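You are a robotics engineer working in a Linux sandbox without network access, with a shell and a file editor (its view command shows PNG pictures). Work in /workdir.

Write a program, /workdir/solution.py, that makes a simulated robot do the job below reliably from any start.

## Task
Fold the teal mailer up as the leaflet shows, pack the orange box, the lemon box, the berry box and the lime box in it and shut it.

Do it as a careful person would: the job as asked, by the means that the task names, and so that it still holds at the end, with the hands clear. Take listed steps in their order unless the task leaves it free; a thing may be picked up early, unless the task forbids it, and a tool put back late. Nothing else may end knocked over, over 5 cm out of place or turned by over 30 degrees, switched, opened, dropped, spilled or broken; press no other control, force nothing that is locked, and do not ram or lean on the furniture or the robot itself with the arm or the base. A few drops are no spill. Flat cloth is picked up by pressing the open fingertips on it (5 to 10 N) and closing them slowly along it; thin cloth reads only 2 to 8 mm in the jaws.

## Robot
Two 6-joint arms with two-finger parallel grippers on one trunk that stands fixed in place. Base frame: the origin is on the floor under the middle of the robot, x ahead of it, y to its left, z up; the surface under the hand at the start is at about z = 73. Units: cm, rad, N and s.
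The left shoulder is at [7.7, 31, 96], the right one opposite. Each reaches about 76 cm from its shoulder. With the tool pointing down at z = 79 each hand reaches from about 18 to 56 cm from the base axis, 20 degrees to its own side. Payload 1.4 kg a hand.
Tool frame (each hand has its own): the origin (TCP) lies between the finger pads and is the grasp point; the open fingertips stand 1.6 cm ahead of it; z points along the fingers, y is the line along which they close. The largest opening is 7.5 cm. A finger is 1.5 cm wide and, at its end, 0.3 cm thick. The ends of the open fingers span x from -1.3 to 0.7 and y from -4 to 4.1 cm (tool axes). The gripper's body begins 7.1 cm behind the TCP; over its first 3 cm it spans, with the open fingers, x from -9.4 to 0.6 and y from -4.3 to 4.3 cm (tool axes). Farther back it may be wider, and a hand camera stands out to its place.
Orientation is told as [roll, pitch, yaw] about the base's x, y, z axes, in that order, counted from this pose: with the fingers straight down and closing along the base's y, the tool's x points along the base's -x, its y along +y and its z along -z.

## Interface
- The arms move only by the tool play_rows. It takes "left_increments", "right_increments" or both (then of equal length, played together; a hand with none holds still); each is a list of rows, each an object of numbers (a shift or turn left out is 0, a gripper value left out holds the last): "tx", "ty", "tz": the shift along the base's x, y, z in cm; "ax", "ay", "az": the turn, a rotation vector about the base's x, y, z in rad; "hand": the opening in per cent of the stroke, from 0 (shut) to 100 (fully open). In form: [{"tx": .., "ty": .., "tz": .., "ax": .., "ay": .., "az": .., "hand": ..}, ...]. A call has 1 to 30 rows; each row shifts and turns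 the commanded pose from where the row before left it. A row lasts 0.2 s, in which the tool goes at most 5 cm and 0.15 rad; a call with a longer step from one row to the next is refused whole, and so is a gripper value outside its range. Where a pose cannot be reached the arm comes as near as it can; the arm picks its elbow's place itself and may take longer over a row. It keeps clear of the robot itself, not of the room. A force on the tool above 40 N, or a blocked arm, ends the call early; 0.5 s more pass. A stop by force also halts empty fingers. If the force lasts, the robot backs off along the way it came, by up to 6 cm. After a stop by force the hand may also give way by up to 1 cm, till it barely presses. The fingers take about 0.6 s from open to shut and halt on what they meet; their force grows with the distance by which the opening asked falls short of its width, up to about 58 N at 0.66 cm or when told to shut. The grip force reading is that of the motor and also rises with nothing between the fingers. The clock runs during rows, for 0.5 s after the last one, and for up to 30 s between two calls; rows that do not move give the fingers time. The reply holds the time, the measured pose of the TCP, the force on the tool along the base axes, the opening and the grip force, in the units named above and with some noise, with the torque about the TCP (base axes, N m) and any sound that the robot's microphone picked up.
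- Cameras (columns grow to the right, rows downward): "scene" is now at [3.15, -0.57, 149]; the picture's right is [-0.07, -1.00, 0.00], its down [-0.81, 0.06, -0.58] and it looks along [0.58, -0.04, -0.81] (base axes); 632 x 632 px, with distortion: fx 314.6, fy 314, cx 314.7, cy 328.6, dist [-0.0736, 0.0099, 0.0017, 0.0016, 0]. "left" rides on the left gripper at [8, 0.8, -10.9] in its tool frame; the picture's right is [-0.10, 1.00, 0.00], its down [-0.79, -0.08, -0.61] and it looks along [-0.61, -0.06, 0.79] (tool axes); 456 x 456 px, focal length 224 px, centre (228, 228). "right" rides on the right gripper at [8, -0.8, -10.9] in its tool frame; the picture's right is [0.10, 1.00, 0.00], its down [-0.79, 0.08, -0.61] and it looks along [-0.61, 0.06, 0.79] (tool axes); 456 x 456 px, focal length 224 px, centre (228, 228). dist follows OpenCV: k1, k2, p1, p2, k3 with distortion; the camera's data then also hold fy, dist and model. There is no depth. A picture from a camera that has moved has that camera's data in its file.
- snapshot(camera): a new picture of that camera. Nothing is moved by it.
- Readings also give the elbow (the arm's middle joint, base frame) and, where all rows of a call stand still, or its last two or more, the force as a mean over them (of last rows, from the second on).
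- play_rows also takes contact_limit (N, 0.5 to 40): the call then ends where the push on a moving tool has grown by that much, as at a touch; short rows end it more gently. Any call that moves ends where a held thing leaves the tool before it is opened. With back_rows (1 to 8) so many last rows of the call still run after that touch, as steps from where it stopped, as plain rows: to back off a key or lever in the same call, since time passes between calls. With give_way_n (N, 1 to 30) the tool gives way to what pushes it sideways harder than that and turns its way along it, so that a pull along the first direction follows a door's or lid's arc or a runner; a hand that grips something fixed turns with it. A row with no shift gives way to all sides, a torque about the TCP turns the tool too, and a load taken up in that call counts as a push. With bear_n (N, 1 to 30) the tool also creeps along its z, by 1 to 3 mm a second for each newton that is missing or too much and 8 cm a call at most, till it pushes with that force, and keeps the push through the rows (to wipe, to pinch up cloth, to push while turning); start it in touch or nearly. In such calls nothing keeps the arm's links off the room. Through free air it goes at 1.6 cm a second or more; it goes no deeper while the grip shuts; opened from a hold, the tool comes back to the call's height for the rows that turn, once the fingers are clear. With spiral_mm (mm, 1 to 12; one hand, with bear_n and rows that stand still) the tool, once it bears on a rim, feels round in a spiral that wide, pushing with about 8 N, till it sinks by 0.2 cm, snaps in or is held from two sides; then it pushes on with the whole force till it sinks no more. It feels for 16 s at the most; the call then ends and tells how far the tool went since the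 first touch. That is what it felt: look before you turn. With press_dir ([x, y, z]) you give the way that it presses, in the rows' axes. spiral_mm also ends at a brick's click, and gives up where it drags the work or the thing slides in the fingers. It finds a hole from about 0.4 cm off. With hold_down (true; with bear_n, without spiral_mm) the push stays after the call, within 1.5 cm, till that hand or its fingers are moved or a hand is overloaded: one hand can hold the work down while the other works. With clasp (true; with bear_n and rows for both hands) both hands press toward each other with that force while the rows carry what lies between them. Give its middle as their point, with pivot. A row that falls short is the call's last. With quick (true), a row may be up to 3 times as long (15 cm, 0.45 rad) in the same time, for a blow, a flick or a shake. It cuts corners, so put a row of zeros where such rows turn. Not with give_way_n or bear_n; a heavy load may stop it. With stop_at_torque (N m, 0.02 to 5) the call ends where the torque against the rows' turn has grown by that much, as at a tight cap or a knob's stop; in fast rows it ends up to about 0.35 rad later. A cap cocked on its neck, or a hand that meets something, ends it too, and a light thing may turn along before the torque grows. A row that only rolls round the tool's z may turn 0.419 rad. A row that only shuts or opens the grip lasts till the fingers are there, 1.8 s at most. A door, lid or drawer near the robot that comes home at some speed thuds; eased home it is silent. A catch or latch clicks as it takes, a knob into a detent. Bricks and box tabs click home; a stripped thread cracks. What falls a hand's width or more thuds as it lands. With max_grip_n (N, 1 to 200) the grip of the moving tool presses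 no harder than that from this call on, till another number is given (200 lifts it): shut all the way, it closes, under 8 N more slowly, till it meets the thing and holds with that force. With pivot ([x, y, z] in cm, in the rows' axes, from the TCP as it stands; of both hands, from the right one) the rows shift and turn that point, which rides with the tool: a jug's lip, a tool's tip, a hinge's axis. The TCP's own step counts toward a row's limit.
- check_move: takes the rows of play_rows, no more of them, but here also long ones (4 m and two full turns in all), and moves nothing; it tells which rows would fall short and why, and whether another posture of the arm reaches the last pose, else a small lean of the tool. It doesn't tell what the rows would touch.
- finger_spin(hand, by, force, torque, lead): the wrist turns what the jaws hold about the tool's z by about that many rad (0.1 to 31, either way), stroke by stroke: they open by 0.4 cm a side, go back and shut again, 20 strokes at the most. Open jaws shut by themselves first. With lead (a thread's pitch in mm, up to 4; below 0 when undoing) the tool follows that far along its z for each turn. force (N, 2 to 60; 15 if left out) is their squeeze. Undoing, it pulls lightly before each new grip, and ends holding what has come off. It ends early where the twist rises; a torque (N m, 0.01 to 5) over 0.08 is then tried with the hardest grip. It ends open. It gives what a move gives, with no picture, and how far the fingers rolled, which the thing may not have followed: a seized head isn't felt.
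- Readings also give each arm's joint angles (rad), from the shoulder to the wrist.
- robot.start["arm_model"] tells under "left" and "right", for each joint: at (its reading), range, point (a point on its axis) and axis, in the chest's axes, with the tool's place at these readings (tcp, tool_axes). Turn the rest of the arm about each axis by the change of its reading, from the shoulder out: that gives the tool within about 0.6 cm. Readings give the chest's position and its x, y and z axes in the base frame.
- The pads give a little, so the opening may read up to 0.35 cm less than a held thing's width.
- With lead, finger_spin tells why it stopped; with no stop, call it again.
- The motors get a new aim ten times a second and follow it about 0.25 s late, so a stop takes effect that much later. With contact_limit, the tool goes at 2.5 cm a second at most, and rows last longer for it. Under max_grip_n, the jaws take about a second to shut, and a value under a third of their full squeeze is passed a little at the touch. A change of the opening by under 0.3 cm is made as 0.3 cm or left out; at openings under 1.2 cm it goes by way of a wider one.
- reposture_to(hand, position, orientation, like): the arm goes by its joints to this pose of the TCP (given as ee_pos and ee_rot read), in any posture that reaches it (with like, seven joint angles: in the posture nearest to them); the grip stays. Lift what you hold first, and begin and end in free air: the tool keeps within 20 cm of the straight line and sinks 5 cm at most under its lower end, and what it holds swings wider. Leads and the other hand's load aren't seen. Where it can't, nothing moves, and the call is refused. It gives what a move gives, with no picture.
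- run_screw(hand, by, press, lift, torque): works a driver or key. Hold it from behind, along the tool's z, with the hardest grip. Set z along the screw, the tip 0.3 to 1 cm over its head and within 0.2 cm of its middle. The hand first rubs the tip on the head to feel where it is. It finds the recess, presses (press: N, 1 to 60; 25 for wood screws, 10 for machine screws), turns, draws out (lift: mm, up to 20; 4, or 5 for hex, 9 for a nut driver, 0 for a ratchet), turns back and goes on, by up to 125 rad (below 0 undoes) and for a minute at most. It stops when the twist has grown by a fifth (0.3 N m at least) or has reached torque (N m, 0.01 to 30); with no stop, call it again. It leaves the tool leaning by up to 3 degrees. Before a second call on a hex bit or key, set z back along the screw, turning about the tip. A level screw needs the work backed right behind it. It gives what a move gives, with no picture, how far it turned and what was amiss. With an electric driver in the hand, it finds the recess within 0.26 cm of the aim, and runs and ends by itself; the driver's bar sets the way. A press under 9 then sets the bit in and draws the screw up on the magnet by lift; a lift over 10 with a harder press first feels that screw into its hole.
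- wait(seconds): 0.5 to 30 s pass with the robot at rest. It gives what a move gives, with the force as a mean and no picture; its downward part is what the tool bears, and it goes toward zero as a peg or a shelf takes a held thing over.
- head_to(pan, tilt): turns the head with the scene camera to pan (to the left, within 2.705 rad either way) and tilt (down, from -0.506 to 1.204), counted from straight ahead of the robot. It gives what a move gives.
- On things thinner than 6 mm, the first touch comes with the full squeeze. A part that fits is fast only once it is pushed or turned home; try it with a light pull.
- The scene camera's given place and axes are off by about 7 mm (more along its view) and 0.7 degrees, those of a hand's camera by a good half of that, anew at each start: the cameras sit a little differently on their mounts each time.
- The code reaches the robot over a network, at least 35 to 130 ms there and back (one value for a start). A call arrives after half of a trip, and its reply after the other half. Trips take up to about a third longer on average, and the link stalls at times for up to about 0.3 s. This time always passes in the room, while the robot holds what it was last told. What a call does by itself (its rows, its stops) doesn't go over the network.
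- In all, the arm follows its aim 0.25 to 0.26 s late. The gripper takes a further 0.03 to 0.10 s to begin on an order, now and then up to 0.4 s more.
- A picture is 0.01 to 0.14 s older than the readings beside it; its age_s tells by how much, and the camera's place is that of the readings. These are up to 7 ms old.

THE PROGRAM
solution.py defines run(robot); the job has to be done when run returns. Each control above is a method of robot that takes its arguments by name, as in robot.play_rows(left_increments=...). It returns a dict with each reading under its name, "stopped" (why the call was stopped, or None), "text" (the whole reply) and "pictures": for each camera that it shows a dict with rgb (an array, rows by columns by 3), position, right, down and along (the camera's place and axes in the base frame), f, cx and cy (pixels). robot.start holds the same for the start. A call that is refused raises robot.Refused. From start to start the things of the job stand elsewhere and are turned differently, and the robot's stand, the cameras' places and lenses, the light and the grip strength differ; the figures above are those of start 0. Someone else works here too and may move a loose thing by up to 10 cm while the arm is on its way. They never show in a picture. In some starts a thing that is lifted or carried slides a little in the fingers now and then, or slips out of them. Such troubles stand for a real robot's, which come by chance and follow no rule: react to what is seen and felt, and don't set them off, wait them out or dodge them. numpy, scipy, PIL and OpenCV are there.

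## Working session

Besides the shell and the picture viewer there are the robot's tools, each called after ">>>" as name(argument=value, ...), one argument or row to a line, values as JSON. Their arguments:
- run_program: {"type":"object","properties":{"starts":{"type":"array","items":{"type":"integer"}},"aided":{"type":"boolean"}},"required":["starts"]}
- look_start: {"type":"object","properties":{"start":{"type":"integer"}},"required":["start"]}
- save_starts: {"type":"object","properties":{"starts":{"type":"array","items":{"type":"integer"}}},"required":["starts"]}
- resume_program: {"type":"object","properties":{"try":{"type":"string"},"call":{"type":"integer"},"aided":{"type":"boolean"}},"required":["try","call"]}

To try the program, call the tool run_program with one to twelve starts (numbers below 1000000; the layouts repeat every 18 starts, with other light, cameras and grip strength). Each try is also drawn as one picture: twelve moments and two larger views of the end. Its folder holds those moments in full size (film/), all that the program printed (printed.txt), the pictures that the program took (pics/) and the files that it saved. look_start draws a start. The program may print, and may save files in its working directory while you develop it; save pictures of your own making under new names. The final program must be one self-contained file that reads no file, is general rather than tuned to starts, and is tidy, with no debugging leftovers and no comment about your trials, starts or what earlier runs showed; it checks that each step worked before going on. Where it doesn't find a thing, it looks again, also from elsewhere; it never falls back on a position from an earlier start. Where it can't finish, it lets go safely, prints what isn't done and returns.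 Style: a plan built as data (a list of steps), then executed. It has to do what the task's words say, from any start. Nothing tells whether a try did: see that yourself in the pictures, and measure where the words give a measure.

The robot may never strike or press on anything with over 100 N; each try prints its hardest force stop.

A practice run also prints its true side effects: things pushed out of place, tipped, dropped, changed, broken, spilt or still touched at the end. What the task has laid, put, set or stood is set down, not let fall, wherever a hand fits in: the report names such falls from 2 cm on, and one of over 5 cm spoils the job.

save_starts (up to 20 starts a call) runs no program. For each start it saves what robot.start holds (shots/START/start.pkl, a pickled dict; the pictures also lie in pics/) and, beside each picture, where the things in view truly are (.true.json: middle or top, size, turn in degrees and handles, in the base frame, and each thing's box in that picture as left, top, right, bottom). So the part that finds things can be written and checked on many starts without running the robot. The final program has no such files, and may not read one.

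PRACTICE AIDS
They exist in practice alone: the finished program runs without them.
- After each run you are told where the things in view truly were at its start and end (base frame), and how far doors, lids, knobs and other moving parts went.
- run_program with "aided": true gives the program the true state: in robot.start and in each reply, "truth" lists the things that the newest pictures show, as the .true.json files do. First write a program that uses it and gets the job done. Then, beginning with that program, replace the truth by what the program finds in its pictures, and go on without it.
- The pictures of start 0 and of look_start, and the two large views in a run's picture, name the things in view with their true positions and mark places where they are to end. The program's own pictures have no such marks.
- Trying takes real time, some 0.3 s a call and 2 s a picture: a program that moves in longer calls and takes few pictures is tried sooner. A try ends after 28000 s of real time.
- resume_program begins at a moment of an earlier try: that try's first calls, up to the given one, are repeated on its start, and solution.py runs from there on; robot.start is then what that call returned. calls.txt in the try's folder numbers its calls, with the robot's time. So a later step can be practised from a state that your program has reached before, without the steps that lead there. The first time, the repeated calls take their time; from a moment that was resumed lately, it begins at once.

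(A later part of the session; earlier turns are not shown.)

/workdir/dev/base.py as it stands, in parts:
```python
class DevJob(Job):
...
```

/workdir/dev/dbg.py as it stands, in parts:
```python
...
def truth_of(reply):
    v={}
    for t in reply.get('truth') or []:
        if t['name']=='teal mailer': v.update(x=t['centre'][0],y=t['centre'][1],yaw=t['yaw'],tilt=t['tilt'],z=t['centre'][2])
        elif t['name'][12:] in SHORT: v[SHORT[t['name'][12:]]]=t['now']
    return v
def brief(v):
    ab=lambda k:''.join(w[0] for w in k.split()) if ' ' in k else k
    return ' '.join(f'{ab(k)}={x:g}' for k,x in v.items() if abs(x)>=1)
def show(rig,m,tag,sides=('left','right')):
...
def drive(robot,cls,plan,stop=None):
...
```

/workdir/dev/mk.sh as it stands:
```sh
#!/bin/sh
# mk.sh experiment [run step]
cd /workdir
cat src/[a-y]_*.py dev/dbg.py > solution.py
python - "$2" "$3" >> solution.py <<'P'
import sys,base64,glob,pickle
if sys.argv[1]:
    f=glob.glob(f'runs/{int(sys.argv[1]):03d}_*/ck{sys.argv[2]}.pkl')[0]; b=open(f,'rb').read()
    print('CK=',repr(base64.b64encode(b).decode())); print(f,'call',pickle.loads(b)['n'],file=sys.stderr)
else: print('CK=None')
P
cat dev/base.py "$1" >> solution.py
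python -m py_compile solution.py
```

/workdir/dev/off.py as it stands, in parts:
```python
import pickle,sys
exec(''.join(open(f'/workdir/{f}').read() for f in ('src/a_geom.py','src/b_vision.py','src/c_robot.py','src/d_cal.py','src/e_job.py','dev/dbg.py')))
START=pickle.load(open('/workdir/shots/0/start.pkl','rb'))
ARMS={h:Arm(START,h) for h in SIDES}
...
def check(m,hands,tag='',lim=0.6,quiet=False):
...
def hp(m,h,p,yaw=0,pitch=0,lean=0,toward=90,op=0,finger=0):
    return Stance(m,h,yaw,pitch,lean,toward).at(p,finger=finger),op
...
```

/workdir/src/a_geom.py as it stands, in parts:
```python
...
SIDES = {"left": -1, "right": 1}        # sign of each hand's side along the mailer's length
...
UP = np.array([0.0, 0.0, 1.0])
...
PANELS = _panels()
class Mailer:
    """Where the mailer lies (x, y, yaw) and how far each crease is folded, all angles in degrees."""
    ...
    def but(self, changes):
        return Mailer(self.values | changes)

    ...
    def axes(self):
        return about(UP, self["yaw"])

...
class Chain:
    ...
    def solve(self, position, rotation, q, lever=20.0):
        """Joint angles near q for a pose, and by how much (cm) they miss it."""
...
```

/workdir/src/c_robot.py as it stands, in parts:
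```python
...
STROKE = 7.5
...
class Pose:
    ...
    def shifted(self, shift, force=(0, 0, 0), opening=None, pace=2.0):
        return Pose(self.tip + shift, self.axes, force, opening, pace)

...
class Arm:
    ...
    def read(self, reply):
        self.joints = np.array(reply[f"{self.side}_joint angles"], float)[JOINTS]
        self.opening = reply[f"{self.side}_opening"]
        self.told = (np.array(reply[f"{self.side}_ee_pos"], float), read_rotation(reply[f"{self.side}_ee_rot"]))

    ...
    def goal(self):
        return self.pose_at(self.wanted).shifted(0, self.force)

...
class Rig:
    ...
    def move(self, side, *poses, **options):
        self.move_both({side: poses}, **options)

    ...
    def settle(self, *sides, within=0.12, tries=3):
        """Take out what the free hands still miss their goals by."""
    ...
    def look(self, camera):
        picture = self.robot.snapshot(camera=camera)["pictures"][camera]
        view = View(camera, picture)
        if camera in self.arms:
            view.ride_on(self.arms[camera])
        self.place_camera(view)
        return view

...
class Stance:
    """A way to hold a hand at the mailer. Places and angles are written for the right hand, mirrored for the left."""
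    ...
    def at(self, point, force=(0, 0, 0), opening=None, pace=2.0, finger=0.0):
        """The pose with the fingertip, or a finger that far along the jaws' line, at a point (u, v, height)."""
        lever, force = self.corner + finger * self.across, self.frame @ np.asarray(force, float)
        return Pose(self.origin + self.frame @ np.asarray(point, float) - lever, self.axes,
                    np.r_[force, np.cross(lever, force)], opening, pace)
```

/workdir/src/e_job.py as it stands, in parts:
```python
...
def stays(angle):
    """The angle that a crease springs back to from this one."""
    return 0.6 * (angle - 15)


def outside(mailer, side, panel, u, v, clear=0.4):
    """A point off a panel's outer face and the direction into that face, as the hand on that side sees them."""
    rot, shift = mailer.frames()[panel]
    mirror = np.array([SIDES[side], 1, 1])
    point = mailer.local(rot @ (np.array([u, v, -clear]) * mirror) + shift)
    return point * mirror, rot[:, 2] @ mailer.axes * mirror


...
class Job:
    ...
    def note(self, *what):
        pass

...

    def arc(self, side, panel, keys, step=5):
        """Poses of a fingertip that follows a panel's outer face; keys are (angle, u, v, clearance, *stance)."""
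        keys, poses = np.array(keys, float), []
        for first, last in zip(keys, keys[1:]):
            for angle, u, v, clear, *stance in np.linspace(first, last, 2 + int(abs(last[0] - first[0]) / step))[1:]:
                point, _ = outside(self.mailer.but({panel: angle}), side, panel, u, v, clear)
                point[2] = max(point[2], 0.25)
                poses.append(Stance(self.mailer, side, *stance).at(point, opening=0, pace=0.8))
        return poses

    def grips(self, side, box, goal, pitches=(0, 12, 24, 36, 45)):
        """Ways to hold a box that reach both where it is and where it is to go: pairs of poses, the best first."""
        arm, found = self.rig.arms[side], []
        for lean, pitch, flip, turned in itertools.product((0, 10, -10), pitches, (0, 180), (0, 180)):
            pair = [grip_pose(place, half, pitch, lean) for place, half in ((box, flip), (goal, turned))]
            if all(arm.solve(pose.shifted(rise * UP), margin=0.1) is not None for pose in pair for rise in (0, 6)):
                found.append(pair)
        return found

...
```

>>> resume_program(
  try="028_start5",
  call=46,
  aided=true,
)

```text
start 5: the program ran to its end; ended at 233 s after 80 calls; force stops 0; side effects: none; picture: runs/030_start5/film.png
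truly, at the start (base frame, cm): teal mailer middle [37.2, 0.6, 73.1], turned -57.0 degrees; orange box middle [46.4, 32.7, 73.9], turned 145.0 degrees; teal mailer inside top [37.6, 0.8, 73.2], turned -57.0 degrees; lemon box middle [54.5, -17.8, 73.9], turned -93.0 degrees; berry box middle [61.9, 18.7, 73.9], turned -51.0 degrees; lime box middle [52.3, -29.8, 73.9], turned 125.0 degrees; teal mailer left outer wall middle [31.4, 9.7, 73.1], turned to -0.0 degrees (shut 90.0, open 0.0); teal mailer left wall top middle [29.9, 12.0, 73.1], turned to -0.0 degrees (shut 90.0, open 0.0); teal mailer left inner wall middle [28.5, 14.3, 73.1], turned to -0.0 degrees (shut 90.0, open 0.0); teal mailer left back ear middle [37.9, 13.1, 73.1], turned to 0.0 degrees (shut 90.0, open 0.0); teal mailer left front ear middle [25.7, 5.3, 73.1], turned to -0.0 degrees (shut 90.0, open 0.0); teal mailer back wall middle [43.5, 4.6, 73.1], turned to -0.0 degrees (shut 90.0, open 0.0); teal mailer front wall middle [31.0, -3.3, 73.1], turned to 0.0 degrees (shut 90.0, open 0.0); teal mailer left lid wing middle [44.7, 16.4, 73.1], turned to 0.0 degrees (shut 90.0, open 0.0); flask cup middle [47.5, -60.0, 89.6], turned -90.0 degrees; teal mailer lid middle [49.6, 8.5, 73.1], turned to -0.0 degrees (shut 90.0, open 0.0)
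truly, at the end (base frame, cm): teal mailer middle [37.5, 0.2, 73.1], turned -87.0 degrees; orange box middle [46.4, 32.7, 73.9], turned 145.0 degrees; teal mailer inside top [37.9, 0.3, 73.2], turned -87.0 degrees; lemon box middle [41.5, -29.3, 73.9], turned -180.0 degrees; berry box middle [61.9, 18.7, 73.9], turned -51.0 degrees; lime box middle [52.3, -29.8, 73.9], turned 125.0 degrees; teal mailer left inner wall middle [36.6, 16.4, 73.6], turned to 12.0 degrees (shut 90.0, open 0.0); teal mailer right front ear middle [31.0, -10.2, 74.3], turned to 14.1 degrees (shut 90.0, open 0.0); teal mailer right inner wall middle [38.3, -15.9, 73.7], turned to 13.3 degrees (shut 90.0, open 0.0); teal mailer left front ear middle [30.0, 10.0, 74.2], turned to 13.5 degrees (shut 90.0, open 0.0); teal mailer left wall top middle [36.8, 13.8, 73.1], turned to -0.1 degrees (shut 90.0, open 0.0); teal mailer right wall top middle [38.1, -13.3, 73.1], turned to -0.0 degrees (shut 90.0, open 0.0); teal mailer right outer wall middle [38.0, -10.5, 73.1], turned to 0.1 degrees (shut 90.0, open 0.0); teal mailer left outer wall middle [36.9, 11.0, 73.1], turned to 0.1 degrees (shut 90.0, open 0.0); teal mailer left back ear middle [44.2, 10.7, 73.7], turned to 15.9 degrees (shut 90.0, open 0.0); teal mailer right back ear middle [45.2, -9.4, 73.7], turned to 16.6 degrees (shut 90.0, open 0.0)
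truly, parts that move: teal mailer left outer wall turns from 90 (shut) to 0 (open) degrees: -0 at the start, -0.2 to 0.1 on the way, 0.1 at the end; teal mailer left wall top turns from 90 (shut) to 0 (open) degrees: -0 at the start, -0.1 to 7.6 on the way, -0.1 at the end; teal mailer left inner wall turns from 90 (shut) to 0 (open) degrees: -0 at the start, -0 to 34.3 on the way, 12 at the end; teal mailer left back ear turns from 90 (shut) to 0 (open) degrees: 0 at the start, 0 to 38 on the way, 15.9 at the end; teal mailer left front ear turns from 90 (shut) to 0 (open) degrees: -0 at the start, -0 to 13.5 on the way, 13.5 at the end; teal mailer back wall turns from 90 (shut) to 0 (open) degrees: -0 at the start, -0.4 to 0.1 on the way, 0 at the end; teal mailer front wall turns from 90 (shut) to 0 (open) degrees: 0 at the start, 0 to 16.8 on the way, 16.8 at the end; teal mailer left lid wing turns from 90 (shut) to 0 (open) degrees: 0 at the start, 0 to 45 on the way, 16.7 at the end
[3 c46] pinch right right wing
   o6.6 rolled 26 gap 6.48  R(8.2 15.5 1.1|0.8 -0.7 -0.7 o5.4 g7 F2 -1 24) 43.7
[4 c53] pinch right right back ear
   o6.2 rolled 29 gap 6.51  R(8.8 6.9 1.2|0.5 -0.4 -0.5 o5.1 g6 F2 -2 22) 39.5
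[5 c60] pinch right right front ear
   o6.6 rolled 29 gap 6.50  R(8.3 -6.6 1.1|-0.1 0.2 -0.5 o4.9 g0 F1 0 21) 14.1
[6 c67] pinch right right inner
   o6.7 rolled 33 gap 6.58  R(14.9 -0.1 1.5|0.6 -0.7 -0.4 o5.4 g5 F1 1 18) 35.5
[7 c76] rest right
[8 c77] see
   see x=37.5 y=1.2 yaw=-86 z=73.1 ri=13.3 rfe=14.1 rbe=16.7
[9 c78] pinch left left wing
   o6.7 rolled 26 gap 6.48  L(-8.0 15.4 1.4|-0.6 -0.9 -0.4 o5.8 g7 F-1 -3 24) 45
[10 c87] pinch left left back ear
   o6.0 rolled 29 gap 6.51  L(-9.0 6.4 1.2|-0.7 -0.9 -0.6 o4.9 g6 F-2 -2 23) 38
[11 c96] pinch left left front ear
   o6.7 rolled 29 gap 6.51  L(-8.3 -6.8 0.9|0.1 -0.0 -0.7 o4.7 g0 F-2 -1 21) 13.5
[12 c105] pinch left left inner
   o6.8 rolled 33 gap 6.58  L(-14.8 0.0 1.4|-0.5 -0.5 -0.5 o5.7 g5 F-2 -1 21) 34.3
[13 c114] rest left
[14 c115] see
   see x=37.5 yaw=-87 z=73.1 li=12 ri=13.3 rfe=14.1 lfe=13.5 lbe=15.9 rbe=16.6
[15 c116] pinch right front
   o6.9 rolled 32 gap 6.56  R(2.7 -6.0 1.3|0.2 -0.3 -0.6 o5.2 g0 F1 -1 22) 16.8
[16 c124] rest right
[17 c125] see
   see x=37.5 yaw=-87 z=73.1 li=12 rfe=14.1 ri=13.3 lfe=13.5 lbe=15.9 rbe=16.6
[18 call 126] end
```

```bash
cd /workdir && cat > dev/x1.py <<'E'
def wedge(self):
    rig,m=self.rig,self.mailer
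    st=Stance(m,'right',-90,0,55,180)
    rig.move('right',st.at([14.5,15,6],opening=0,pace=None),st.at([13.5,15,1.0]))
    rig.settle('right')
    rig.move('right',st.at([13.5,15,0.2],-1.5*UP,pace=.4)); self.note('down')
    for u in (9,5.5):
        rig.move('right',st.at([u,15,0.2],[-1,0,-1.5 if u>8 else 0],pace=.6)); self.note('in %g'%u)
    keys=[(0,5.5,15,.5,-90,0,55,180),(25,5.5,14.5,.5,-90,0,55,180),(55,5.5,13.5,.5,-90,0,55,180),(80,5.5,12.5,.4,-90,-5,52,180),(100,5.5,10.5,.6,-90,-5,50,180),(125,5.5,9.3,.5,-90,0,40,180)]
    for a,b in zip(keys,keys[1:]):
        rig.move('right',*self.arc('right','back',[a,b])); self.note('arc %d'%b[0])
    rig.look('scene')
    rig.move('right',*self.arc('right','back',[keys[5],(90,5.5,9,.6,-90,-5,50,180),(55,5.5,9,.6,-90,-5,52,180)])); self.note('back')
    g=rig.arms['right'].goal
    rig.move('right',g.shifted(m.axes@[8,0,0]),g.shifted(m.axes@[10,0,8])); self.note('out')
DevJob.wedge=wedge
PLAN=[()]*3+[('pinch','right','right wing',(7.46,15.8),0,4.12,36),('see',),
 ('hold','left',(6,-2.5),(0,38,30,90),0,15),('wedge',),('withdraw','left'),('rest','right'),('see',)]
def run(robot): drive(robot,DevJob,PLAN)
E
sh dev/mk.sh dev/x1.py 28 3
```

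```text
runs/028_start5/ck3.pkl call 46
```

>>> resume_program(
  try="028_start5",
  call=46,
  aided=true,
)

```text
start 5: the program ran to its end; ended at 146 s after 29 calls; force stops 0; side effects: none; picture: runs/031_start5/film.png
truly, at the start (base frame, cm): teal mailer middle [37.2, 0.6, 73.1], turned -57.0 degrees; orange box middle [46.4, 32.7, 73.9], turned 145.0 degrees; teal mailer inside top [37.6, 0.8, 73.2], turned -57.0 degrees; lemon box middle [54.5, -17.8, 73.9], turned -93.0 degrees; berry box middle [61.9, 18.7, 73.9], turned -51.0 degrees; lime box middle [52.3, -29.8, 73.9], turned 125.0 degrees; teal mailer left outer wall middle [31.4, 9.7, 73.1], turned to -0.0 degrees (shut 90.0, open 0.0); teal mailer left wall top middle [29.9, 12.0, 73.1], turned to -0.0 degrees (shut 90.0, open 0.0); teal mailer left inner wall middle [28.5, 14.3, 73.1], turned to -0.0 degrees (shut 90.0, open 0.0); teal mailer left back ear middle [37.9, 13.1, 73.1], turned to 0.0 degrees (shut 90.0, open 0.0); teal mailer left front ear middle [25.7, 5.3, 73.1], turned to -0.0 degrees (shut 90.0, open 0.0); teal mailer back wall middle [43.5, 4.6, 73.1], turned to -0.0 degrees (shut 90.0, open 0.0); teal mailer front wall middle [31.0, -3.3, 73.1], turned to 0.0 degrees (shut 90.0, open 0.0); teal mailer left lid wing middle [44.7, 16.4, 73.1], turned to 0.0 degrees (shut 90.0, open 0.0); flask cup middle [47.5, -60.0, 89.6], turned -90.0 degrees; teal mailer lid middle [49.6, 8.5, 73.1], turned to -0.0 degrees (shut 90.0, open 0.0)
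truly, at the end (base frame, cm): teal mailer middle [38.1, 1.1, 73.1], turned -82.0 degrees; orange box middle [46.4, 32.7, 73.9], turned 145.0 degrees; teal mailer inside top [38.5, 1.2, 73.2], turned -82.0 degrees; lemon box middle [41.5, -29.3, 73.9], turned -180.0 degrees; berry box middle [61.9, 18.7, 73.9], turned -51.0 degrees; lime box middle [52.3, -29.8, 73.9], turned 125.0 degrees; teal mailer left inner wall middle [35.9, 17.2, 73.1], turned to -0.0 degrees (shut 90.0, open 0.0); teal mailer left wall top middle [36.3, 14.5, 73.1], turned to 0.3 degrees (shut 90.0, open 0.0); teal mailer left front ear middle [29.6, 10.2, 73.1], turned to 0.1 degrees (shut 90.0, open 0.0); teal mailer right front ear middle [32.3, -9.9, 73.1], turned to 0.3 degrees (shut 90.0, open 0.0); teal mailer right inner wall middle [40.3, -14.9, 73.2], turned to -0.0 degrees (shut 90.0, open 0.0); teal mailer left outer wall middle [36.7, 11.8, 73.1], turned to 0.0 degrees (shut 90.0, open 0.0); teal mailer right wall top middle [39.9, -12.3, 73.1], turned to 0.5 degrees (shut 90.0, open 0.0); teal mailer right outer wall middle [39.5, -9.6, 73.1], turned to 0.3 degrees (shut 90.0, open 0.0); teal mailer left back ear middle [42.9, 12.0, 75.1], turned to 0.0 degrees (shut 90.0, open 0.0); teal mailer left lid wing middle [47.2, 11.7, 81.4], turned to 0.2 degrees (shut 90.0, open 0.0)
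truly, parts that move: teal mailer left outer wall turns from 90 (shut) to 0 (open) degrees: -0 at the start, -0 to 0.1 on the way, 0 at the end; teal mailer left wall top turns from 90 (shut) to 0 (open) degrees: -0 at the start, -0 to 0.3 on the way, 0.3 at the end; teal mailer left inner wall turns from 90 (shut) to 0 (open) degrees: -0 at the start, -0 to -0 on the way, -0 at the end; teal mailer left back ear turns from 90 (shut) to 0 (open) degrees: 0 at the start, 0 to 0 on the way, 0 at the end; teal mailer left front ear turns from 90 (shut) to 0 (open) degrees: -0 at the start, -0 to 0.1 on the way, 0.1 at the end; teal mailer back wall turns from 90 (shut) to 0 (open) degrees: -0 at the start, -0.2 to 122.3 on the way, 57.1 at the end; teal mailer front wall turns from 90 (shut) to 0 (open) degrees: 0 at the start, 0 to 0.4 on the way, 0.4 at the end; teal mailer left lid wing turns from 90 (shut) to 0 (open) degrees: 0 at the start, 0 to 0.2 on the way, 0.2 at the end
[3 c46] pinch right right wing
   o6.5 rolled 26 gap 6.48  R(8.0 15.5 1.2|0.6 -0.7 -0.6 o5.4 g8 F2 -2 24) 43.5
[4 c54] see
   see x=37.6 yaw=-86 z=73.1 rw=19.1
[5 c55] hold left (6, -2.5)
[6 c56] wedge
   down  R(13.4 15.0 0.1|-0.1 -0.0 -0.1 o0.0 g39 F0 -1 2) x=37.6 yaw=-86 z=73.1 rw=19.1
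   in 9  R(9.7 15.4 0.2|0.7 0.4 -0.0 o0.0 g39 F4 7 -0) x=37.6 yaw=-86 z=73.1 rw=23.9
   in 5.5  R(6.1 15.9 0.6|0.6 0.9 0.4 o0.0 g39 F2 5 -0) x=38.1 y=1.2 yaw=-82 z=73.1 rw=50.9 lid=1.7
   arc 25  R(6.2 14.3 2.6|0.7 0.5 -1.1 o0.0 g39 F2 8 -4) x=38.1 y=1.2 yaw=-82 z=73.1 rw=49.6 lid=4.9 back=16.9
   arc 55  R(6.3 11.4 6.3|0.8 1.1 -0.6 o0.0 g39 F2 6 -3) x=38.1 y=1.2 yaw=-82 z=73.1 rw=39.8 lid=5 back=51.2
   arc 80  R(6.5 7.8 7.5|1.0 1.4 -0.0 o0.0 g38 F3 5 -0) x=38.1 y=1.2 yaw=-82 z=73.1 rw=25.8 lid=4.4 back=79.8
   arc 100  R(6.7 5.9 5.6|1.2 1.7 -0.2 o0.0 g39 F5 5 -0) x=38.2 y=1.2 yaw=-82 z=73.1 rw=25.3 lid=2.7
   arc 125  R(5.2 3.9 4.4|-0.3 1.1 0.5 o0.0 g39 F-0 5 -1) x=38.2 y=1.2 yaw=-82 z=73.1 rw=24.9 back=122.1
   back  R(5.3 7.8 3.4|-0.2 0.4 0.2 o0.0 g38 F1 -3 0) x=38.2 y=1.2 yaw=-82 z=73.1 rw=24.8 back=77.1
   out  R(15.4 7.6 11.2|-0.1 0.1 0.0 o0.0 g38 F-1 -1 -1) x=38.1 y=1.1 yaw=-82 z=73.1 rw=24.7 back=57.1
[7 c71] withdraw left
[8 c73] rest right
[9 c74] see
   see x=38.1 y=1.1 yaw=-82 z=73.1
[10 call 75] end
```

```bash
cd /workdir && cat > /tmp/c.py <<'E'
exec(open('/workdir/dev/off.py').read())
m=Mailer({'x':37.6,'y':.7,'yaw':-86})
job=object.__new__(Job); job.mailer=m
keys=[(0,5.5,15,.5,-90,0,55,180),(25,5.5,14.5,.5,-90,0,55,180),(55,5.5,13.5,.5,-90,0,55,180),(80,5.5,12.5,.4,-90,-5,52,180),(100,5.5,10.5,.6,-90,-5,50,180),(125,5.5,9.3,.5,-90,0,40,180)]
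for a,b in zip(keys,keys[1:]):
    p=job.arc('right','back',[a,b])[-1]
    print(np.degrees(ARMS['right'].solve(p,margin=0)).round(),end=' ')
    check(m.but({'back':b[0],'right wing':30}),{'right':(p,0),'left':hp(m,'left',[6,-2.5,.15],0,38,30,90)},str(b[0]))
E
python /tmp/c.py; ls runs/031_start5/pics
```

```text
[13. 74. 51. 43. 36. 15.] 25 r.fing-lid 0.0; r.fing-rw 0.0; l.cam-table 1.7; l.wrist-plate 2.4
[13. 60. 71. 36. 36. 16.] 55 r.fing-lid 0.0; r.fing-rw 0.0; l.cam-table 1.7; l.wrist-plate 2.4
[15. 56. 76. 42. 38. 11.] 80 r.fing-lid 0.0; r.fing-rw 0.0; l.cam-table 1.7; l.wrist-plate 2.4
[16. 53. 85. 35. 40. 13.] 100 r.fing-lid 0.1; r.fing-rw 0.2; l.cam-table 1.7; l.wrist-plate 2.4
[19. 47. 96. 25. 52. 20.] 125 l.body-lid 0.6; l.body-tuck 0.2; l.cam-table 1.7; l.wrist-plate 2.4
064_scene.json
064_scene.png
075_scene.json
075_scene.png
092_scene.json
092_scene.png
099_scene.json
099_scene.png
```

View /workdir/runs/031_start5/film.png

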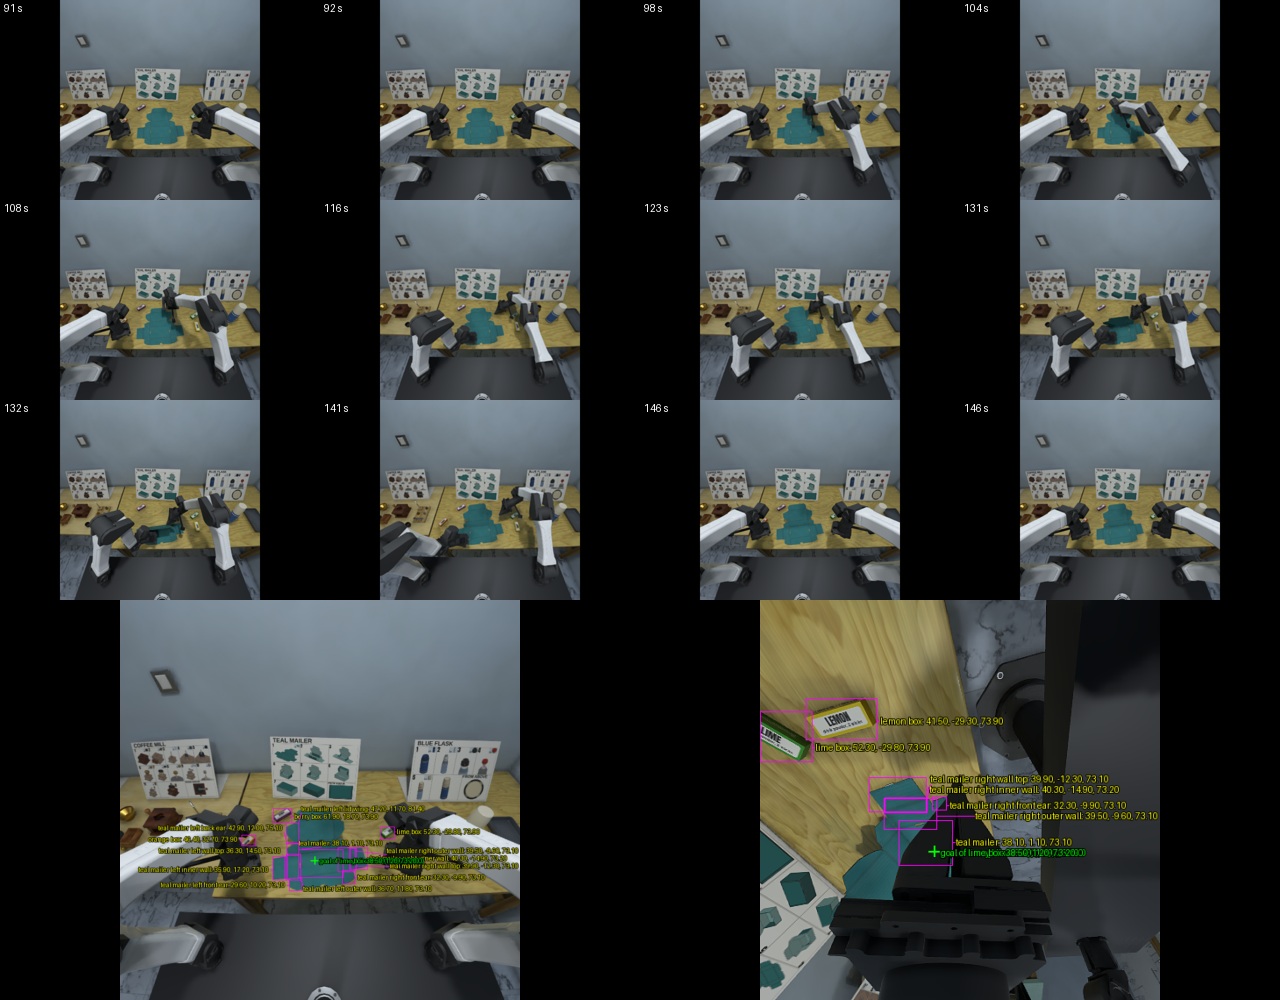

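```bash
cd /workdir && cat > dev/x1.py <<'E'
def go(self,side,panel,keys,note=True):
    for a,b in zip(keys,keys[1:]):
        self.rig.move(side,*self.arc(side,panel,[a,b])); self.note('%d'%b[0]) if note else 0
def wedge(self):
    rig,m=self.rig,self.mailer
    st=Stance(m,'right',-90,0,55,180)
    rig.move('right',st.at([14.5,15,6],opening=0,pace=None),st.at([13.5,15,1.0]))
    rig.settle('right')
    rig.move('right',st.at([13.5,15,0.2],-1.5*UP,pace=.4),st.at([10.5,15,0.2],-1.5*UP,pace=.6),st.at([8.6,15,0.3],pace=.6)); self.note('in')
    go(self,'right','back',[(0,8.6,15,0,-90,0,55,180),(15,8.0,14.5,.1,-90,0,58,180),(50,7.3,14,.3,-90,0,60,180),(80,5.5,12.5,.6,-90,-5,55,180),(100,5.5,10.5,.6,-90,-5,50,180),(125,5.5,9,.5,-90,0,40,180)])
    go(self,'right','back',[(125,5.5,9,.5,-90,0,40,180),(90,5.5,9,.6,-90,-5,50,180),(55,5.5,9,.6,-90,-10,52,180)],0); self.note('back')
def stage2(self):
    K=[(55,5.5,9,.6,-90,-10,52,180),(90,5.5,9,.6,-90,-5,50,180),(125,5.5,9,.5,-90,0,40,180),(160,5.5,9,.3,-90,10,30,180)]
    go(self,'right','back',K[:3],0); go(self,'right','back',K[2:]); go(self,'right','back',K[:0:-1]+[(75,5.5,9,.6,-90,-5,50,180)],0)
    g=self.rig.arms['right'].goal
    self.rig.move('right',g.shifted(self.mailer.axes@[10,0,3]),g.shifted(self.mailer.axes@[13,0,8])); self.note('out')
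def front(self):
    rig,m=self.rig,self.mailer
    st=Stance(m,'right',0,35,25,90)
    rig.move('right',st.at([5.5,-11.5,6],opening=0,pace=None),st.at([5.5,-11,1.0])); rig.settle('right')
    rig.move('right',st.at([5.5,-11,.2],-1.5*UP,pace=.4),st.at([5.5,-9.3,.3],pace=.5)); self.note('in')
    K=[(5,5.5,-9.3,.3,0,35,25,90),(45,5.5,-9,.3,0,35,25,90),(90,5.5,-9,.35,0,35,20,90),(130,5.5,-9,.3,0,35,15,90),(160,5.5,-9,.2,0,35,15,90)]
    go(self,'right','front',K); go(self,'right','front',K[:1:-1]+[(70,5.5,-9,.35,0,35,20,90)],0)
    self.rig.move('right',self.rig.arms['right'].goal.shifted(7*UP)); self.note('out')
DevJob.wedge=wedge; DevJob.stage2=stage2; DevJob.front=front
PLAN=[()]*5+[('hold','left',(6,-2.5),(0,38,30,90),0,15),('wedge',),('withdraw','left'),('hold','left',(16,0),(0,35,0,90),STROKE,18),('stage2',),('withdraw','left'),('rest','right'),('see',),
 ('pinch','right','front',(3,-4.89),-90,5.0,36),('rest','right'),('see',),('hold','left',(6,1.5),(0,35,12,90),0,15),('front',),('withdraw','left'),('rest','right'),('see',)]
def run(robot): drive(robot,DevJob,PLAN)
E
sh dev/mk.sh dev/x1.py 31 5
```

```text
runs/031_start5/ck5.pkl call 55
```

>>> resume_program(
  try="031_start5",
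  call=55,
  aided=true,
)

```text
start 5: the program ran to its end; ended at 217 s after 55 calls; force stops 0; side effects: none; picture: runs/032_start5/film.png
truly, at the start (base frame, cm): teal mailer middle [37.2, 0.6, 73.1], turned -57.0 degrees; orange box middle [46.4, 32.7, 73.9], turned 145.0 degrees; teal mailer inside top [37.6, 0.8, 73.2], turned -57.0 degrees; lemon box middle [54.5, -17.8, 73.9], turned -93.0 degrees; berry box middle [61.9, 18.7, 73.9], turned -51.0 degrees; lime box middle [52.3, -29.8, 73.9], turned 125.0 degrees; teal mailer left outer wall middle [31.4, 9.7, 73.1], turned to -0.0 degrees (shut 90.0, open 0.0); teal mailer left wall top middle [29.9, 12.0, 73.1], turned to -0.0 degrees (shut 90.0, open 0.0); teal mailer left inner wall middle [28.5, 14.3, 73.1], turned to -0.0 degrees (shut 90.0, open 0.0); teal mailer left back ear middle [37.9, 13.1, 73.1], turned to 0.0 degrees (shut 90.0, open 0.0); teal mailer left front ear middle [25.7, 5.3, 73.1], turned to -0.0 degrees (shut 90.0, open 0.0); teal mailer back wall middle [43.5, 4.6, 73.1], turned to -0.0 degrees (shut 90.0, open 0.0); teal mailer front wall middle [31.0, -3.3, 73.1], turned to 0.0 degrees (shut 90.0, open 0.0); teal mailer left lid wing middle [44.7, 16.4, 73.1], turned to 0.0 degrees (shut 90.0, open 0.0); flask cup middle [47.5, -60.0, 89.6], turned -90.0 degrees; teal mailer lid middle [49.6, 8.5, 73.1], turned to -0.0 degrees (shut 90.0, open 0.0)
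truly, at the end (base frame, cm): teal mailer middle [38.2, 1.0, 73.1], turned -80.0 degrees; orange box middle [46.4, 32.7, 73.9], turned 145.0 degrees; teal mailer inside top [38.6, 1.0, 73.2], turned -80.0 degrees; lemon box middle [41.5, -29.3, 73.9], turned -180.0 degrees; berry box middle [61.9, 18.7, 73.9], turned -51.0 degrees; lime box middle [52.3, -29.8, 73.9], turned 125.0 degrees; teal mailer left inner wall middle [35.5, 16.9, 73.1], turned to 1.0 degrees (shut 90.0, open 0.0); teal mailer right front ear middle [32.9, -10.2, 73.8], turned to 0.3 degrees (shut 90.0, open 0.0); teal mailer left wall top middle [35.9, 14.3, 73.1], turned to -0.8 degrees (shut 90.0, open 0.0); teal mailer left front ear middle [29.5, 9.8, 73.8], turned to 0.1 degrees (shut 90.0, open 0.0); teal mailer right inner wall middle [40.9, -15.0, 73.2], turned to -0.0 degrees (shut 90.0, open 0.0); teal mailer left outer wall middle [36.4, 11.6, 73.1], turned to 0.1 degrees (shut 90.0, open 0.0); teal mailer right wall top middle [40.4, -12.4, 73.1], turned to 0.4 degrees (shut 90.0, open 0.0); teal mailer left lid wing middle [46.3, 11.7, 81.7], turned to -1.5 degrees (shut 90.0, open 0.0); teal mailer left back ear middle [42.4, 12.0, 75.1], turned to 0.0 degrees (shut 90.0, open 0.0); teal mailer right outer wall middle [40.0, -9.7, 73.1], turned to 0.5 degrees (shut 90.0, open 0.0)
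truly, parts that move: teal mailer left outer wall turns from 90 (shut) to 0 (open) degrees: -0 at the start, -0.7 to 0.5 on the way, 0.1 at the end; teal mailer left wall top turns from 90 (shut) to 0 (open) degrees: -0 at the start, -1.1 to 0.3 on the way, -0.8 at the end; teal mailer left inner wall turns from 90 (shut) to 0 (open) degrees: -0 at the start, -0 to 1.8 on the way, 1 at the end; teal mailer left back ear turns from 90 (shut) to 0 (open) degrees: 0 at the start, 0 to 0 on the way, 0 at the end; teal mailer left front ear turns from 90 (shut) to 0 (open) degrees: -0 at the start, -0 to 0.1 on the way, 0.1 at the end; teal mailer back wall turns from 90 (shut) to 0 (open) degrees: -0 at the start, -0.2 to 126 on the way, 60.9 at the end; teal mailer front wall turns from 90 (shut) to 0 (open) degrees: 0 at the start, 0 to 42.2 on the way, 18 at the end; teal mailer left lid wing turns from 90 (shut) to 0 (open) degrees: 0 at the start, -1.5 to 0.2 on the way, -1.5 at the end
[5 c55] hold left (6, -2.5)
[6 c56] wedge
   in  R(8.9 15.1 0.2|0.3 0.1 -0.1 o0.0 g38 F1 -1 0) x=37.6 yaw=-86 z=73.1 rw=32.8
   15  R(8.5 14.2 1.6|0.5 0.0 -0.9 o0.0 g39 F1 5 -2) x=37.6 yaw=-86 z=73.1 rw=41.2 lid=2.1 back=4.5
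   50  R(8.3 11.7 5.7|1.0 0.7 -1.1 o0.0 g39 F2 7 -2) x=37.6 yaw=-86 z=73.1 rw=43 lid=6.7 back=34.1
   80  R(7.1 7.6 7.1|1.6 1.1 -0.3 o0.0 g39 F4 5 1) x=37.7 y=1 yaw=-85 z=73.1 rw=21.7 lid=6.3 back=73.4
   100  R(7.0 5.2 5.2|1.5 1.0 -0.5 o0.0 g38 F5 1 -0) x=37.8 y=1 yaw=-85 z=73.1 rw=21.6 back=98.2
   125  R(6.1 2.9 4.0|0.6 -0.0 0.2 o0.0 g39 F2 3 2) x=37.8 y=1.1 yaw=-84 z=73.1 rw=21.1 lw=-1.5
   back  R(5.6 7.1 3.1|0.0 -0.1 -0.1 o0.0 g38 F-1 -6 2) x=37.8 y=1.1 yaw=-84 z=73.1 rw=21.1 back=75.5
[7 c68] withdraw left
[8 c70] hold left (16, 0)
[9 c71] stage2
   160  R(5.3 2.9 2.5|-0.2 1.2 0.6 o0.0 g38 F0 3 -0) x=36.8 y=1.3 yaw=-89 z=73.1 li=1.2 lr=-1.1 rw=21.1 back=126
   out  R(18.4 6.0 11.8|-0.1 -0.3 -0.2 o0.0 g38 F-1 -0 -1) x=36.8 y=1.3 yaw=-89 z=73.1 li=1.4 rw=21.1 lw=-1.5 rbe=1.3
[10 c78] withdraw left
[11 c80] rest right
[12 c81] see
   see x=36.8 y=1.3 yaw=-89 z=73.1 li=1.1 lw=-1.5
[13 c82] pinch right front
   o6.5 rolled 32 gap 6.56  R(3.3 -6.0 1.5|0.7 -0.4 -0.6 o5.1 g0 F0 -2 22) 15.1
[14 c90] rest right
[15 c91] see
   see x=36.8 y=1.3 yaw=-88 z=73.1 li=1 lw=-1.5
[16 c92] hold left (6, 1.5)
[17 c93] front
   in  R(5.6 -11.2 0.1|0.6 -1.8 -0.5 o0.0 g39 F10 -12 21) x=36.9 y=1.3 yaw=-88 z=73.1 front=15.1 back=62.3 li=1 lw=-1.5
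   45  R(5.2 -9.0 2.6|0.2 -0.9 -0.5 o0.0 g38 F-0 -3 -2) x=36.9 y=1.3 yaw=-88 z=73.1 front=36.6 back=62.2 li=1 lw=-1.5
   90  R(6.0 -7.8 3.3|0.9 -2.4 -1.2 o0.0 g38 F1 -7 2) x=37.4 y=1.1 yaw=-85 z=73.1 front=42.2 back=62.1 li=1 lw=-1.5
   130  R(5.0 -2.5 3.7|-0.1 0.1 0.0 o0.0 g39 F1 -3 0) x=38.2 y=1 yaw=-80 z=73.1 front=18 back=60.9 li=1
   160  R(4.9 -1.1 2.1|-0.1 0.1 0.1 o0.0 g39 F1 -1 1) x=38.2 y=1 yaw=-80 z=73.1 front=18 back=60.9 li=1
   out  R(5.0 -6.4 11.5|-0.0 0.3 0.4 o0.0 g39 F-0 0 -3) x=38.2 y=1 yaw=-80 z=73.1 back=60.9 li=1 front=18 lw=-1.5
[18 c106] withdraw left
[19 c108] rest right
[20 c109] see
   see x=38.2 y=1 yaw=-80 z=73.1 li=1 lw=-1.5
[21 call 110] end
```

```bash
cd /workdir && python - <<'E'
s=open('src/e_job.py').read()
a=s.index('    def arc('); b=s.index('    def grips(')
s=s[:a]+'''    def arc(self, side, panel, keys, stiffness=0.0, step=5):
        """Poses of a fingertip that follows a panel's outer face; keys are (angle, u, v, clearance, *stance).

        The finger leans on the panel as hard as a crease of that stiffness (N cm per degree) pushes back.
        """
        keys, poses, (_, crease, axis, _) = np.array(keys, float), [], PANELS[panel]
        for first, last in zip(keys, keys[1:]):
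            for angle, u, v, clear, *stance in np.linspace(first, last, 2 + int(abs(last[0] - first[0]) / step))[1:]:
                point, inward = outside(self.mailer.but({panel: angle}), side, panel, u, v, clear)
                point[2] = max(point[2], 0.4)
                lever = np.linalg.norm(np.cross([SIDES[side] * u, v, 0] - crease, axis))
                push = stiffness * max(angle - max(self.mailer[panel], stays(angle)), 0) / lever
                poses.append(Stance(self.mailer, side, *stance).at(point, push * inward, opening=0, pace=0.8))
        return poses

'''+s[b:]
open('src/e_job.py','w').write(s)
E
cat > dev/x1.py <<'E'
def go(self,side,panel,keys,note=True,k=0.0):
    for a,b in zip(keys,keys[1:]):
        self.rig.move(side,*self.arc(side,panel,[a,b],k)); self.note('%d'%b[0]) if note else 0
def wedge(self):
    rig,m=self.rig,self.mailer
    st=Stance(m,'right',-90,0,55,180)
    rig.move('right',st.at([14.5,14.5,6],opening=0,pace=None),st.at([13.5,14.5,1.0]))
    rig.settle('right')
    rig.move('right',st.at([13.5,14.5,0.25],-1*UP,pace=.4),st.at([11,14.5,0.25],-1*UP,pace=.6),st.at([8.6,14.5,0.4],pace=.6)); self.note('in')
    go(self,'right','back',[(0,8.6,14.5,0,-90,0,55,180),(15,8.3,14.5,0,-90,0,58,180),(50,8.3,14,0,-90,0,60,180),(80,8.3,13.5,.1,-90,-5,55,180),(100,8.3,13,.1,-90,-5,50,180),(125,8.3,13,0,-90,0,45,180)],1,.15)
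    go(self,'right','back',[(125,8.3,13,0,-90,0,45,180),(90,8.3,13,.2,-90,-5,50,180),(50,8.3,13,.5,-90,-10,58,180)],0); self.note('back')
def stage2(self):
    K=[(48,8.3,13,.8,-90,-10,58,180),(50,5,12,1.2,-90,-10,60,180),(90,5,12,.4,-90,-5,55,180),(125,5,12,.2,-90,0,45,180),(160,5,12,-.2,-90,10,35,180)]
    go(self,'right','back',K[:3],0,.15); go(self,'right','back',K[2:],1,.15); self.rig.settle('right',tries=2); self.note('top')
    go(self,'right','back',K[:1:-1]+[(75,5,12,.6,-90,-5,50,180)],0)
    g=self.rig.arms['right'].goal
    self.rig.move('right',g.shifted(self.mailer.axes@[10,0,3]),g.shifted(self.mailer.axes@[13,0,8])); self.note('out')
def front(self):
    rig,m=self.rig,self.mailer
    st=Stance(m,'right',0,35,25,90)
    rig.move('right',st.at([5.5,-11.5,6],opening=0,pace=None),st.at([5.5,-11,.55])); rig.settle('right')
    rig.move('right',st.at([5.5,-9.3,.55],pace=.5),st.at([5.5,-7.8,.8],[0,1,0.3],pace=.5)); self.note('in')
    K=[(25,5.5,-7.9,.4,0,35,25,90),(60,5.5,-8.1,.35,0,35,25,90),(90,5.5,-8.4,.35,0,35,20,90),(130,5.5,-8.7,.3,0,35,15,90),(160,5.5,-8.8,.2,0,35,15,90)]
    go(self,'right','front',K,1,.15); self.rig.settle('right',tries=2); self.note('top'); go(self,'right','front',K[:1:-1]+[(70,5.5,-8.4,.35,0,35,20,90)],0)
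    self.rig.move('right',self.rig.arms['right'].goal.shifted(7*UP)); self.note('out')
DevJob.wedge=wedge; DevJob.stage2=stage2; DevJob.front=front
PLAN=[()]*5+[('hold','left',(6,-3),(0,38,33,90),0,15),('wedge',),('withdraw','left'),('see',),('hold','left',(17.3,0),(0,38,0,90),STROKE,22),('stage2',),('withdraw','left'),('rest','right'),('see',),
 ('pinch','right','front',(3,-4.89),-90,5.0,36),('rest','right'),('see',),('hold','left',(6,1.5),(0,35,12,90),0,15),('front',),('withdraw','left'),('rest','right'),('see',)]
def run(robot): drive(robot,DevJob,PLAN)
E
python - <<'E'
s=open('/workdir/dev/dbg.py').read()
s=s.replace("""    v={}
    for t in reply.get('truth') or []:""","""    v={}
    for t in reply.get('truth') or []:""").replace("if abs(x)>=1)","if abs(x)>=2 and k!='z' or k=='y')")
open('/workdir/dev/dbg.py','w').write(s)
E
sh dev/mk.sh dev/x1.py 31 5
```

```text
runs/031_start5/ck5.pkl call 55
```

>>> resume_program(
  try="031_start5",
  call=55,
  aided=true,
)

```text
start 5: the program ran to its end; ended at 221 s after 60 calls; force stops 0; side effects: none; picture: runs/033_start5/film.png
truly, at the start (base frame, cm): teal mailer middle [37.2, 0.6, 73.1], turned -57.0 degrees; orange box middle [46.4, 32.7, 73.9], turned 145.0 degrees; teal mailer inside top [37.6, 0.8, 73.2], turned -57.0 degrees; lemon box middle [54.5, -17.8, 73.9], turned -93.0 degrees; berry box middle [61.9, 18.7, 73.9], turned -51.0 degrees; lime box middle [52.3, -29.8, 73.9], turned 125.0 degrees; teal mailer left outer wall middle [31.4, 9.7, 73.1], turned to -0.0 degrees (shut 90.0, open 0.0); teal mailer left wall top middle [29.9, 12.0, 73.1], turned to -0.0 degrees (shut 90.0, open 0.0); teal mailer left inner wall middle [28.5, 14.3, 73.1], turned to -0.0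 degrees (shut 90.0, open 0.0); teal mailer left back ear middle [37.9, 13.1, 73.1], turned to 0.0 degrees (shut 90.0, open 0.0); teal mailer left front ear middle [25.7, 5.3, 73.1], turned to -0.0 degrees (shut 90.0, open 0.0); teal mailer back wall middle [43.5, 4.6, 73.1], turned to -0.0 degrees (shut 90.0, open 0.0); teal mailer front wall middle [31.0, -3.3, 73.1], turned to 0.0 degrees (shut 90.0, open 0.0); teal mailer left lid wing middle [44.7, 16.4, 73.1], turned to 0.0 degrees (shut 90.0, open 0.0); flask cup middle [47.5, -60.0, 89.6], turned -90.0 degrees; teal mailer lid middle [49.6, 8.5, 73.1], turned to -0.0 degrees (shut 90.0, open 0.0)
truly, at the end (base frame, cm): teal mailer middle [37.6, 0.7, 73.1], turned -86.0 degrees; orange box middle [46.4, 32.7, 73.9], turned 145.0 degrees; teal mailer inside top [38.0, 0.7, 73.2], turned -86.0 degrees; lemon box middle [41.5, -29.3, 73.9], turned -180.0 degrees; berry box middle [61.9, 18.7, 73.9], turned -51.0 degrees; lime box middle [52.3, -29.8, 73.9], turned 125.0 degrees; teal mailer left inner wall middle [36.4, 16.9, 73.1], turned to 0.5 degrees (shut 90.0, open 0.0); teal mailer left front ear middle [29.6, 10.3, 73.2], turned to 0.1 degrees (shut 90.0, open 0.0); teal mailer right front ear middle [31.1, -9.9, 73.2], turned to 0.2 degrees (shut 90.0, open 0.0); teal mailer right inner wall middle [38.8, -15.4, 73.1], turned to -0.0 degrees (shut 90.0, open 0.0); teal mailer left wall top middle [36.6, 14.2, 73.1], turned to -0.6 degrees (shut 90.0, open 0.0); teal mailer right wall top middle [38.6, -12.8, 73.1], turned to 0.5 degrees (shut 90.0, open 0.0); teal mailer left outer wall middle [36.8, 11.5, 73.1], turned to 0.1 degrees (shut 90.0, open 0.0); teal mailer right outer wall middle [38.4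, -10.1, 73.1], turned to 0.0 degrees (shut 90.0, open 0.0); teal mailer left lid wing middle [46.5, 10.7, 81.8], turned to 0.1 degrees (shut 90.0, open 0.0); teal mailer left back ear middle [43.1, 11.3, 75.0], turned to -6.1 degrees (shut 90.0, open 0.0)
truly, parts that move: teal mailer left outer wall turns from 90 (shut) to 0 (open) degrees: -0 at the start, -0.2 to 0.3 on the way, 0.1 at the end; teal mailer left wall top turns from 90 (shut) to 0 (open) degrees: -0 at the start, -0.7 to 0.3 on the way, -0.6 at the end; teal mailer left inner wall turns from 90 (shut) to 0 (open) degrees: -0 at the start, -0.1 to 0.6 on the way, 0.5 at the end; teal mailer left back ear turns from 90 (shut) to 0 (open) degrees: 0 at the start, -16.9 to 0 on the way, -6.1 at the end; teal mailer left front ear turns from 90 (shut) to 0 (open) degrees: -0 at the start, -0 to 0.1 on the way, 0.1 at the end; teal mailer back wall turns from 90 (shut) to 0 (open) degrees: -0 at the start, -0.1 to 149.6 on the way, 60.7 at the end; teal mailer front wall turns from 90 (shut) to 0 (open) degrees: 0 at the start, 0 to 1.7 on the way, 1.7 at the end; teal mailer left lid wing turns from 90 (shut) to 0 (open) degrees: 0 at the start, 0 to 0.2 on the way, 0.1 at the end
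[5 c55] hold left (6, -3)
[6 c56] wedge
   in  R(8.8 14.6 0.2|0.2 0.1 -0.2 o0.0 g38 F2 5 -2) x=37.6 y=0.9 yaw=-86 rw=32.9
   15  R(8.6 14.2 2.0|0.3 0.1 -0.6 o0.0 g39 F0 5 -3) x=37.6 y=0.9 yaw=-85 rw=40.5 lid=2.6 back=6.1
   50  R(8.7 11.3 6.5|0.4 0.5 -0.6 o0.0 g39 F1 7 -2) x=37.6 y=0.9 yaw=-85 rw=38.7 lid=6.5 back=39.9
   80  R(8.7 6.6 8.3|0.4 0.4 -0.2 o0.0 g39 F1 5 -0) x=37.6 y=0.9 yaw=-85 rw=38 lid=6.5
   100  R(8.4 3.5 8.0|0.0 0.1 -0.1 o0.0 g39 F-0 5 -1) x=37.6 y=0.9 yaw=-85 rw=29 lid=6.5
   125  R(8.4 0.3 6.5|0.1 0.1 -0.2 o0.0 g39 F0 4 -0) x=37.6 y=0.9 yaw=-85 rw=28.4
   back  R(8.4 10.0 6.1|0.0 0.1 0.1 o0.0 g38 F-1 -6 1) x=37.7 y=0.9 yaw=-85 rw=19.6 back=57.3
[7 c68] withdraw left
[8 c70] see
   see x=37.7 y=0.9 yaw=-85 rw=19.6 back=57.3
[9 c71] hold left (17.3, 0)
[10 c72] stage2
   125  R(4.9 0.9 5.9|-0.1 -0.1 -0.1 o0.0 g38 F0 3 -1) x=37.6 y=0.9 yaw=-86 rw=19.5 lid=2.3 back=128.4
   160  R(4.5 -0.1 3.6|-0.6 1.2 1.2 o0.0 g38 F-0 3 2) x=37.6 y=0.9 yaw=-86 rw=19.5 lid=11.3 rbe=-7 back=145.5 lbe=-7
   top  R(4.6 -0.7 2.9|-0.5 0.6 0.5 o0.0 g39 F-1 2 7) x=37.6 y=0.9 yaw=-86 rw=19.5 lid=16.9 rbe=-16.9 back=149.6 lbe=-16.9
   out  R(18.0 5.7 13.9|-0.0 -1.4 -0.9 o0.0 g38 F-1 -1 -1) x=37.6 y=0.9 yaw=-86 lbe=-6.1 rw=19.5 rbe=-6.1
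[11 c82] withdraw left
[12 c84] rest right
[13 c85] see
   see x=37.6 y=0.9 yaw=-86 rw=19.4
[14 c86] pinch right front
   o6.5 rolled 32 gap 6.56  R(3.1 -5.5 1.3|0.5 0.1 -0.8 o4.6 g0 F1 -2 20) 1.7
[15 c94] rest right
[16 c95] see
   see x=37.5 y=0.9 yaw=-86 lbe=-6.1 rw=19.4
[17 c96] hold left (6, 1.5)
[18 c97] front
   in  R(4.8 -7.4 1.2|-0.3 0.5 0.1 o0.0 g39 F1 -1 -0) x=37.5 y=0.8 yaw=-86 lbe=-6.1 back=60.4
   60  R(4.4 -5.7 3.9|-0.6 1.2 0.9 o0.0 g38 F0 -1 -2) x=37.5 y=0.8 yaw=-86 lbe=-6.1 back=60.4
   90  R(4.6 -3.9 4.9|-0.5 1.5 1.0 o0.0 g38 F1 -3 1) x=37.5 y=0.8 yaw=-86 lbe=-6.1 back=60.4
   130  R(5.2 -2.0 3.4|0.2 0.7 -0.1 o0.0 g37 F1 -2 2) x=37.5 y=0.8 yaw=-86 lbe=-6.1 back=60.4 rbe=-6.1
   160  R(5.6 -1.5 1.1|0.6 -0.1 -0.8 o0.0 g38 F-1 -1 1) x=37.5 y=0.8 yaw=-86 lbe=-6.1 back=60.4 rbe=-6.1
   top  R(5.1 -1.7 1.8|0.1 -0.3 -0.1 o0.0 g38 F-1 2 -2) x=37.5 y=0.8 yaw=-86 lbe=-6.1 back=60.4 rbe=-6.1
   out  R(4.7 -6.6 11.4|-0.4 -0.0 0.8 o0.0 g38 F-0 -1 -1) x=37.5 y=0.8 yaw=-86 lbe=-6.1 back=60.4
[19 c111] withdraw left
[20 c113] rest right
[21 c114] see
   see x=37.6 y=0.7 yaw=-86 lbe=-6.1 rw=19.4
[22 call 115] end
```

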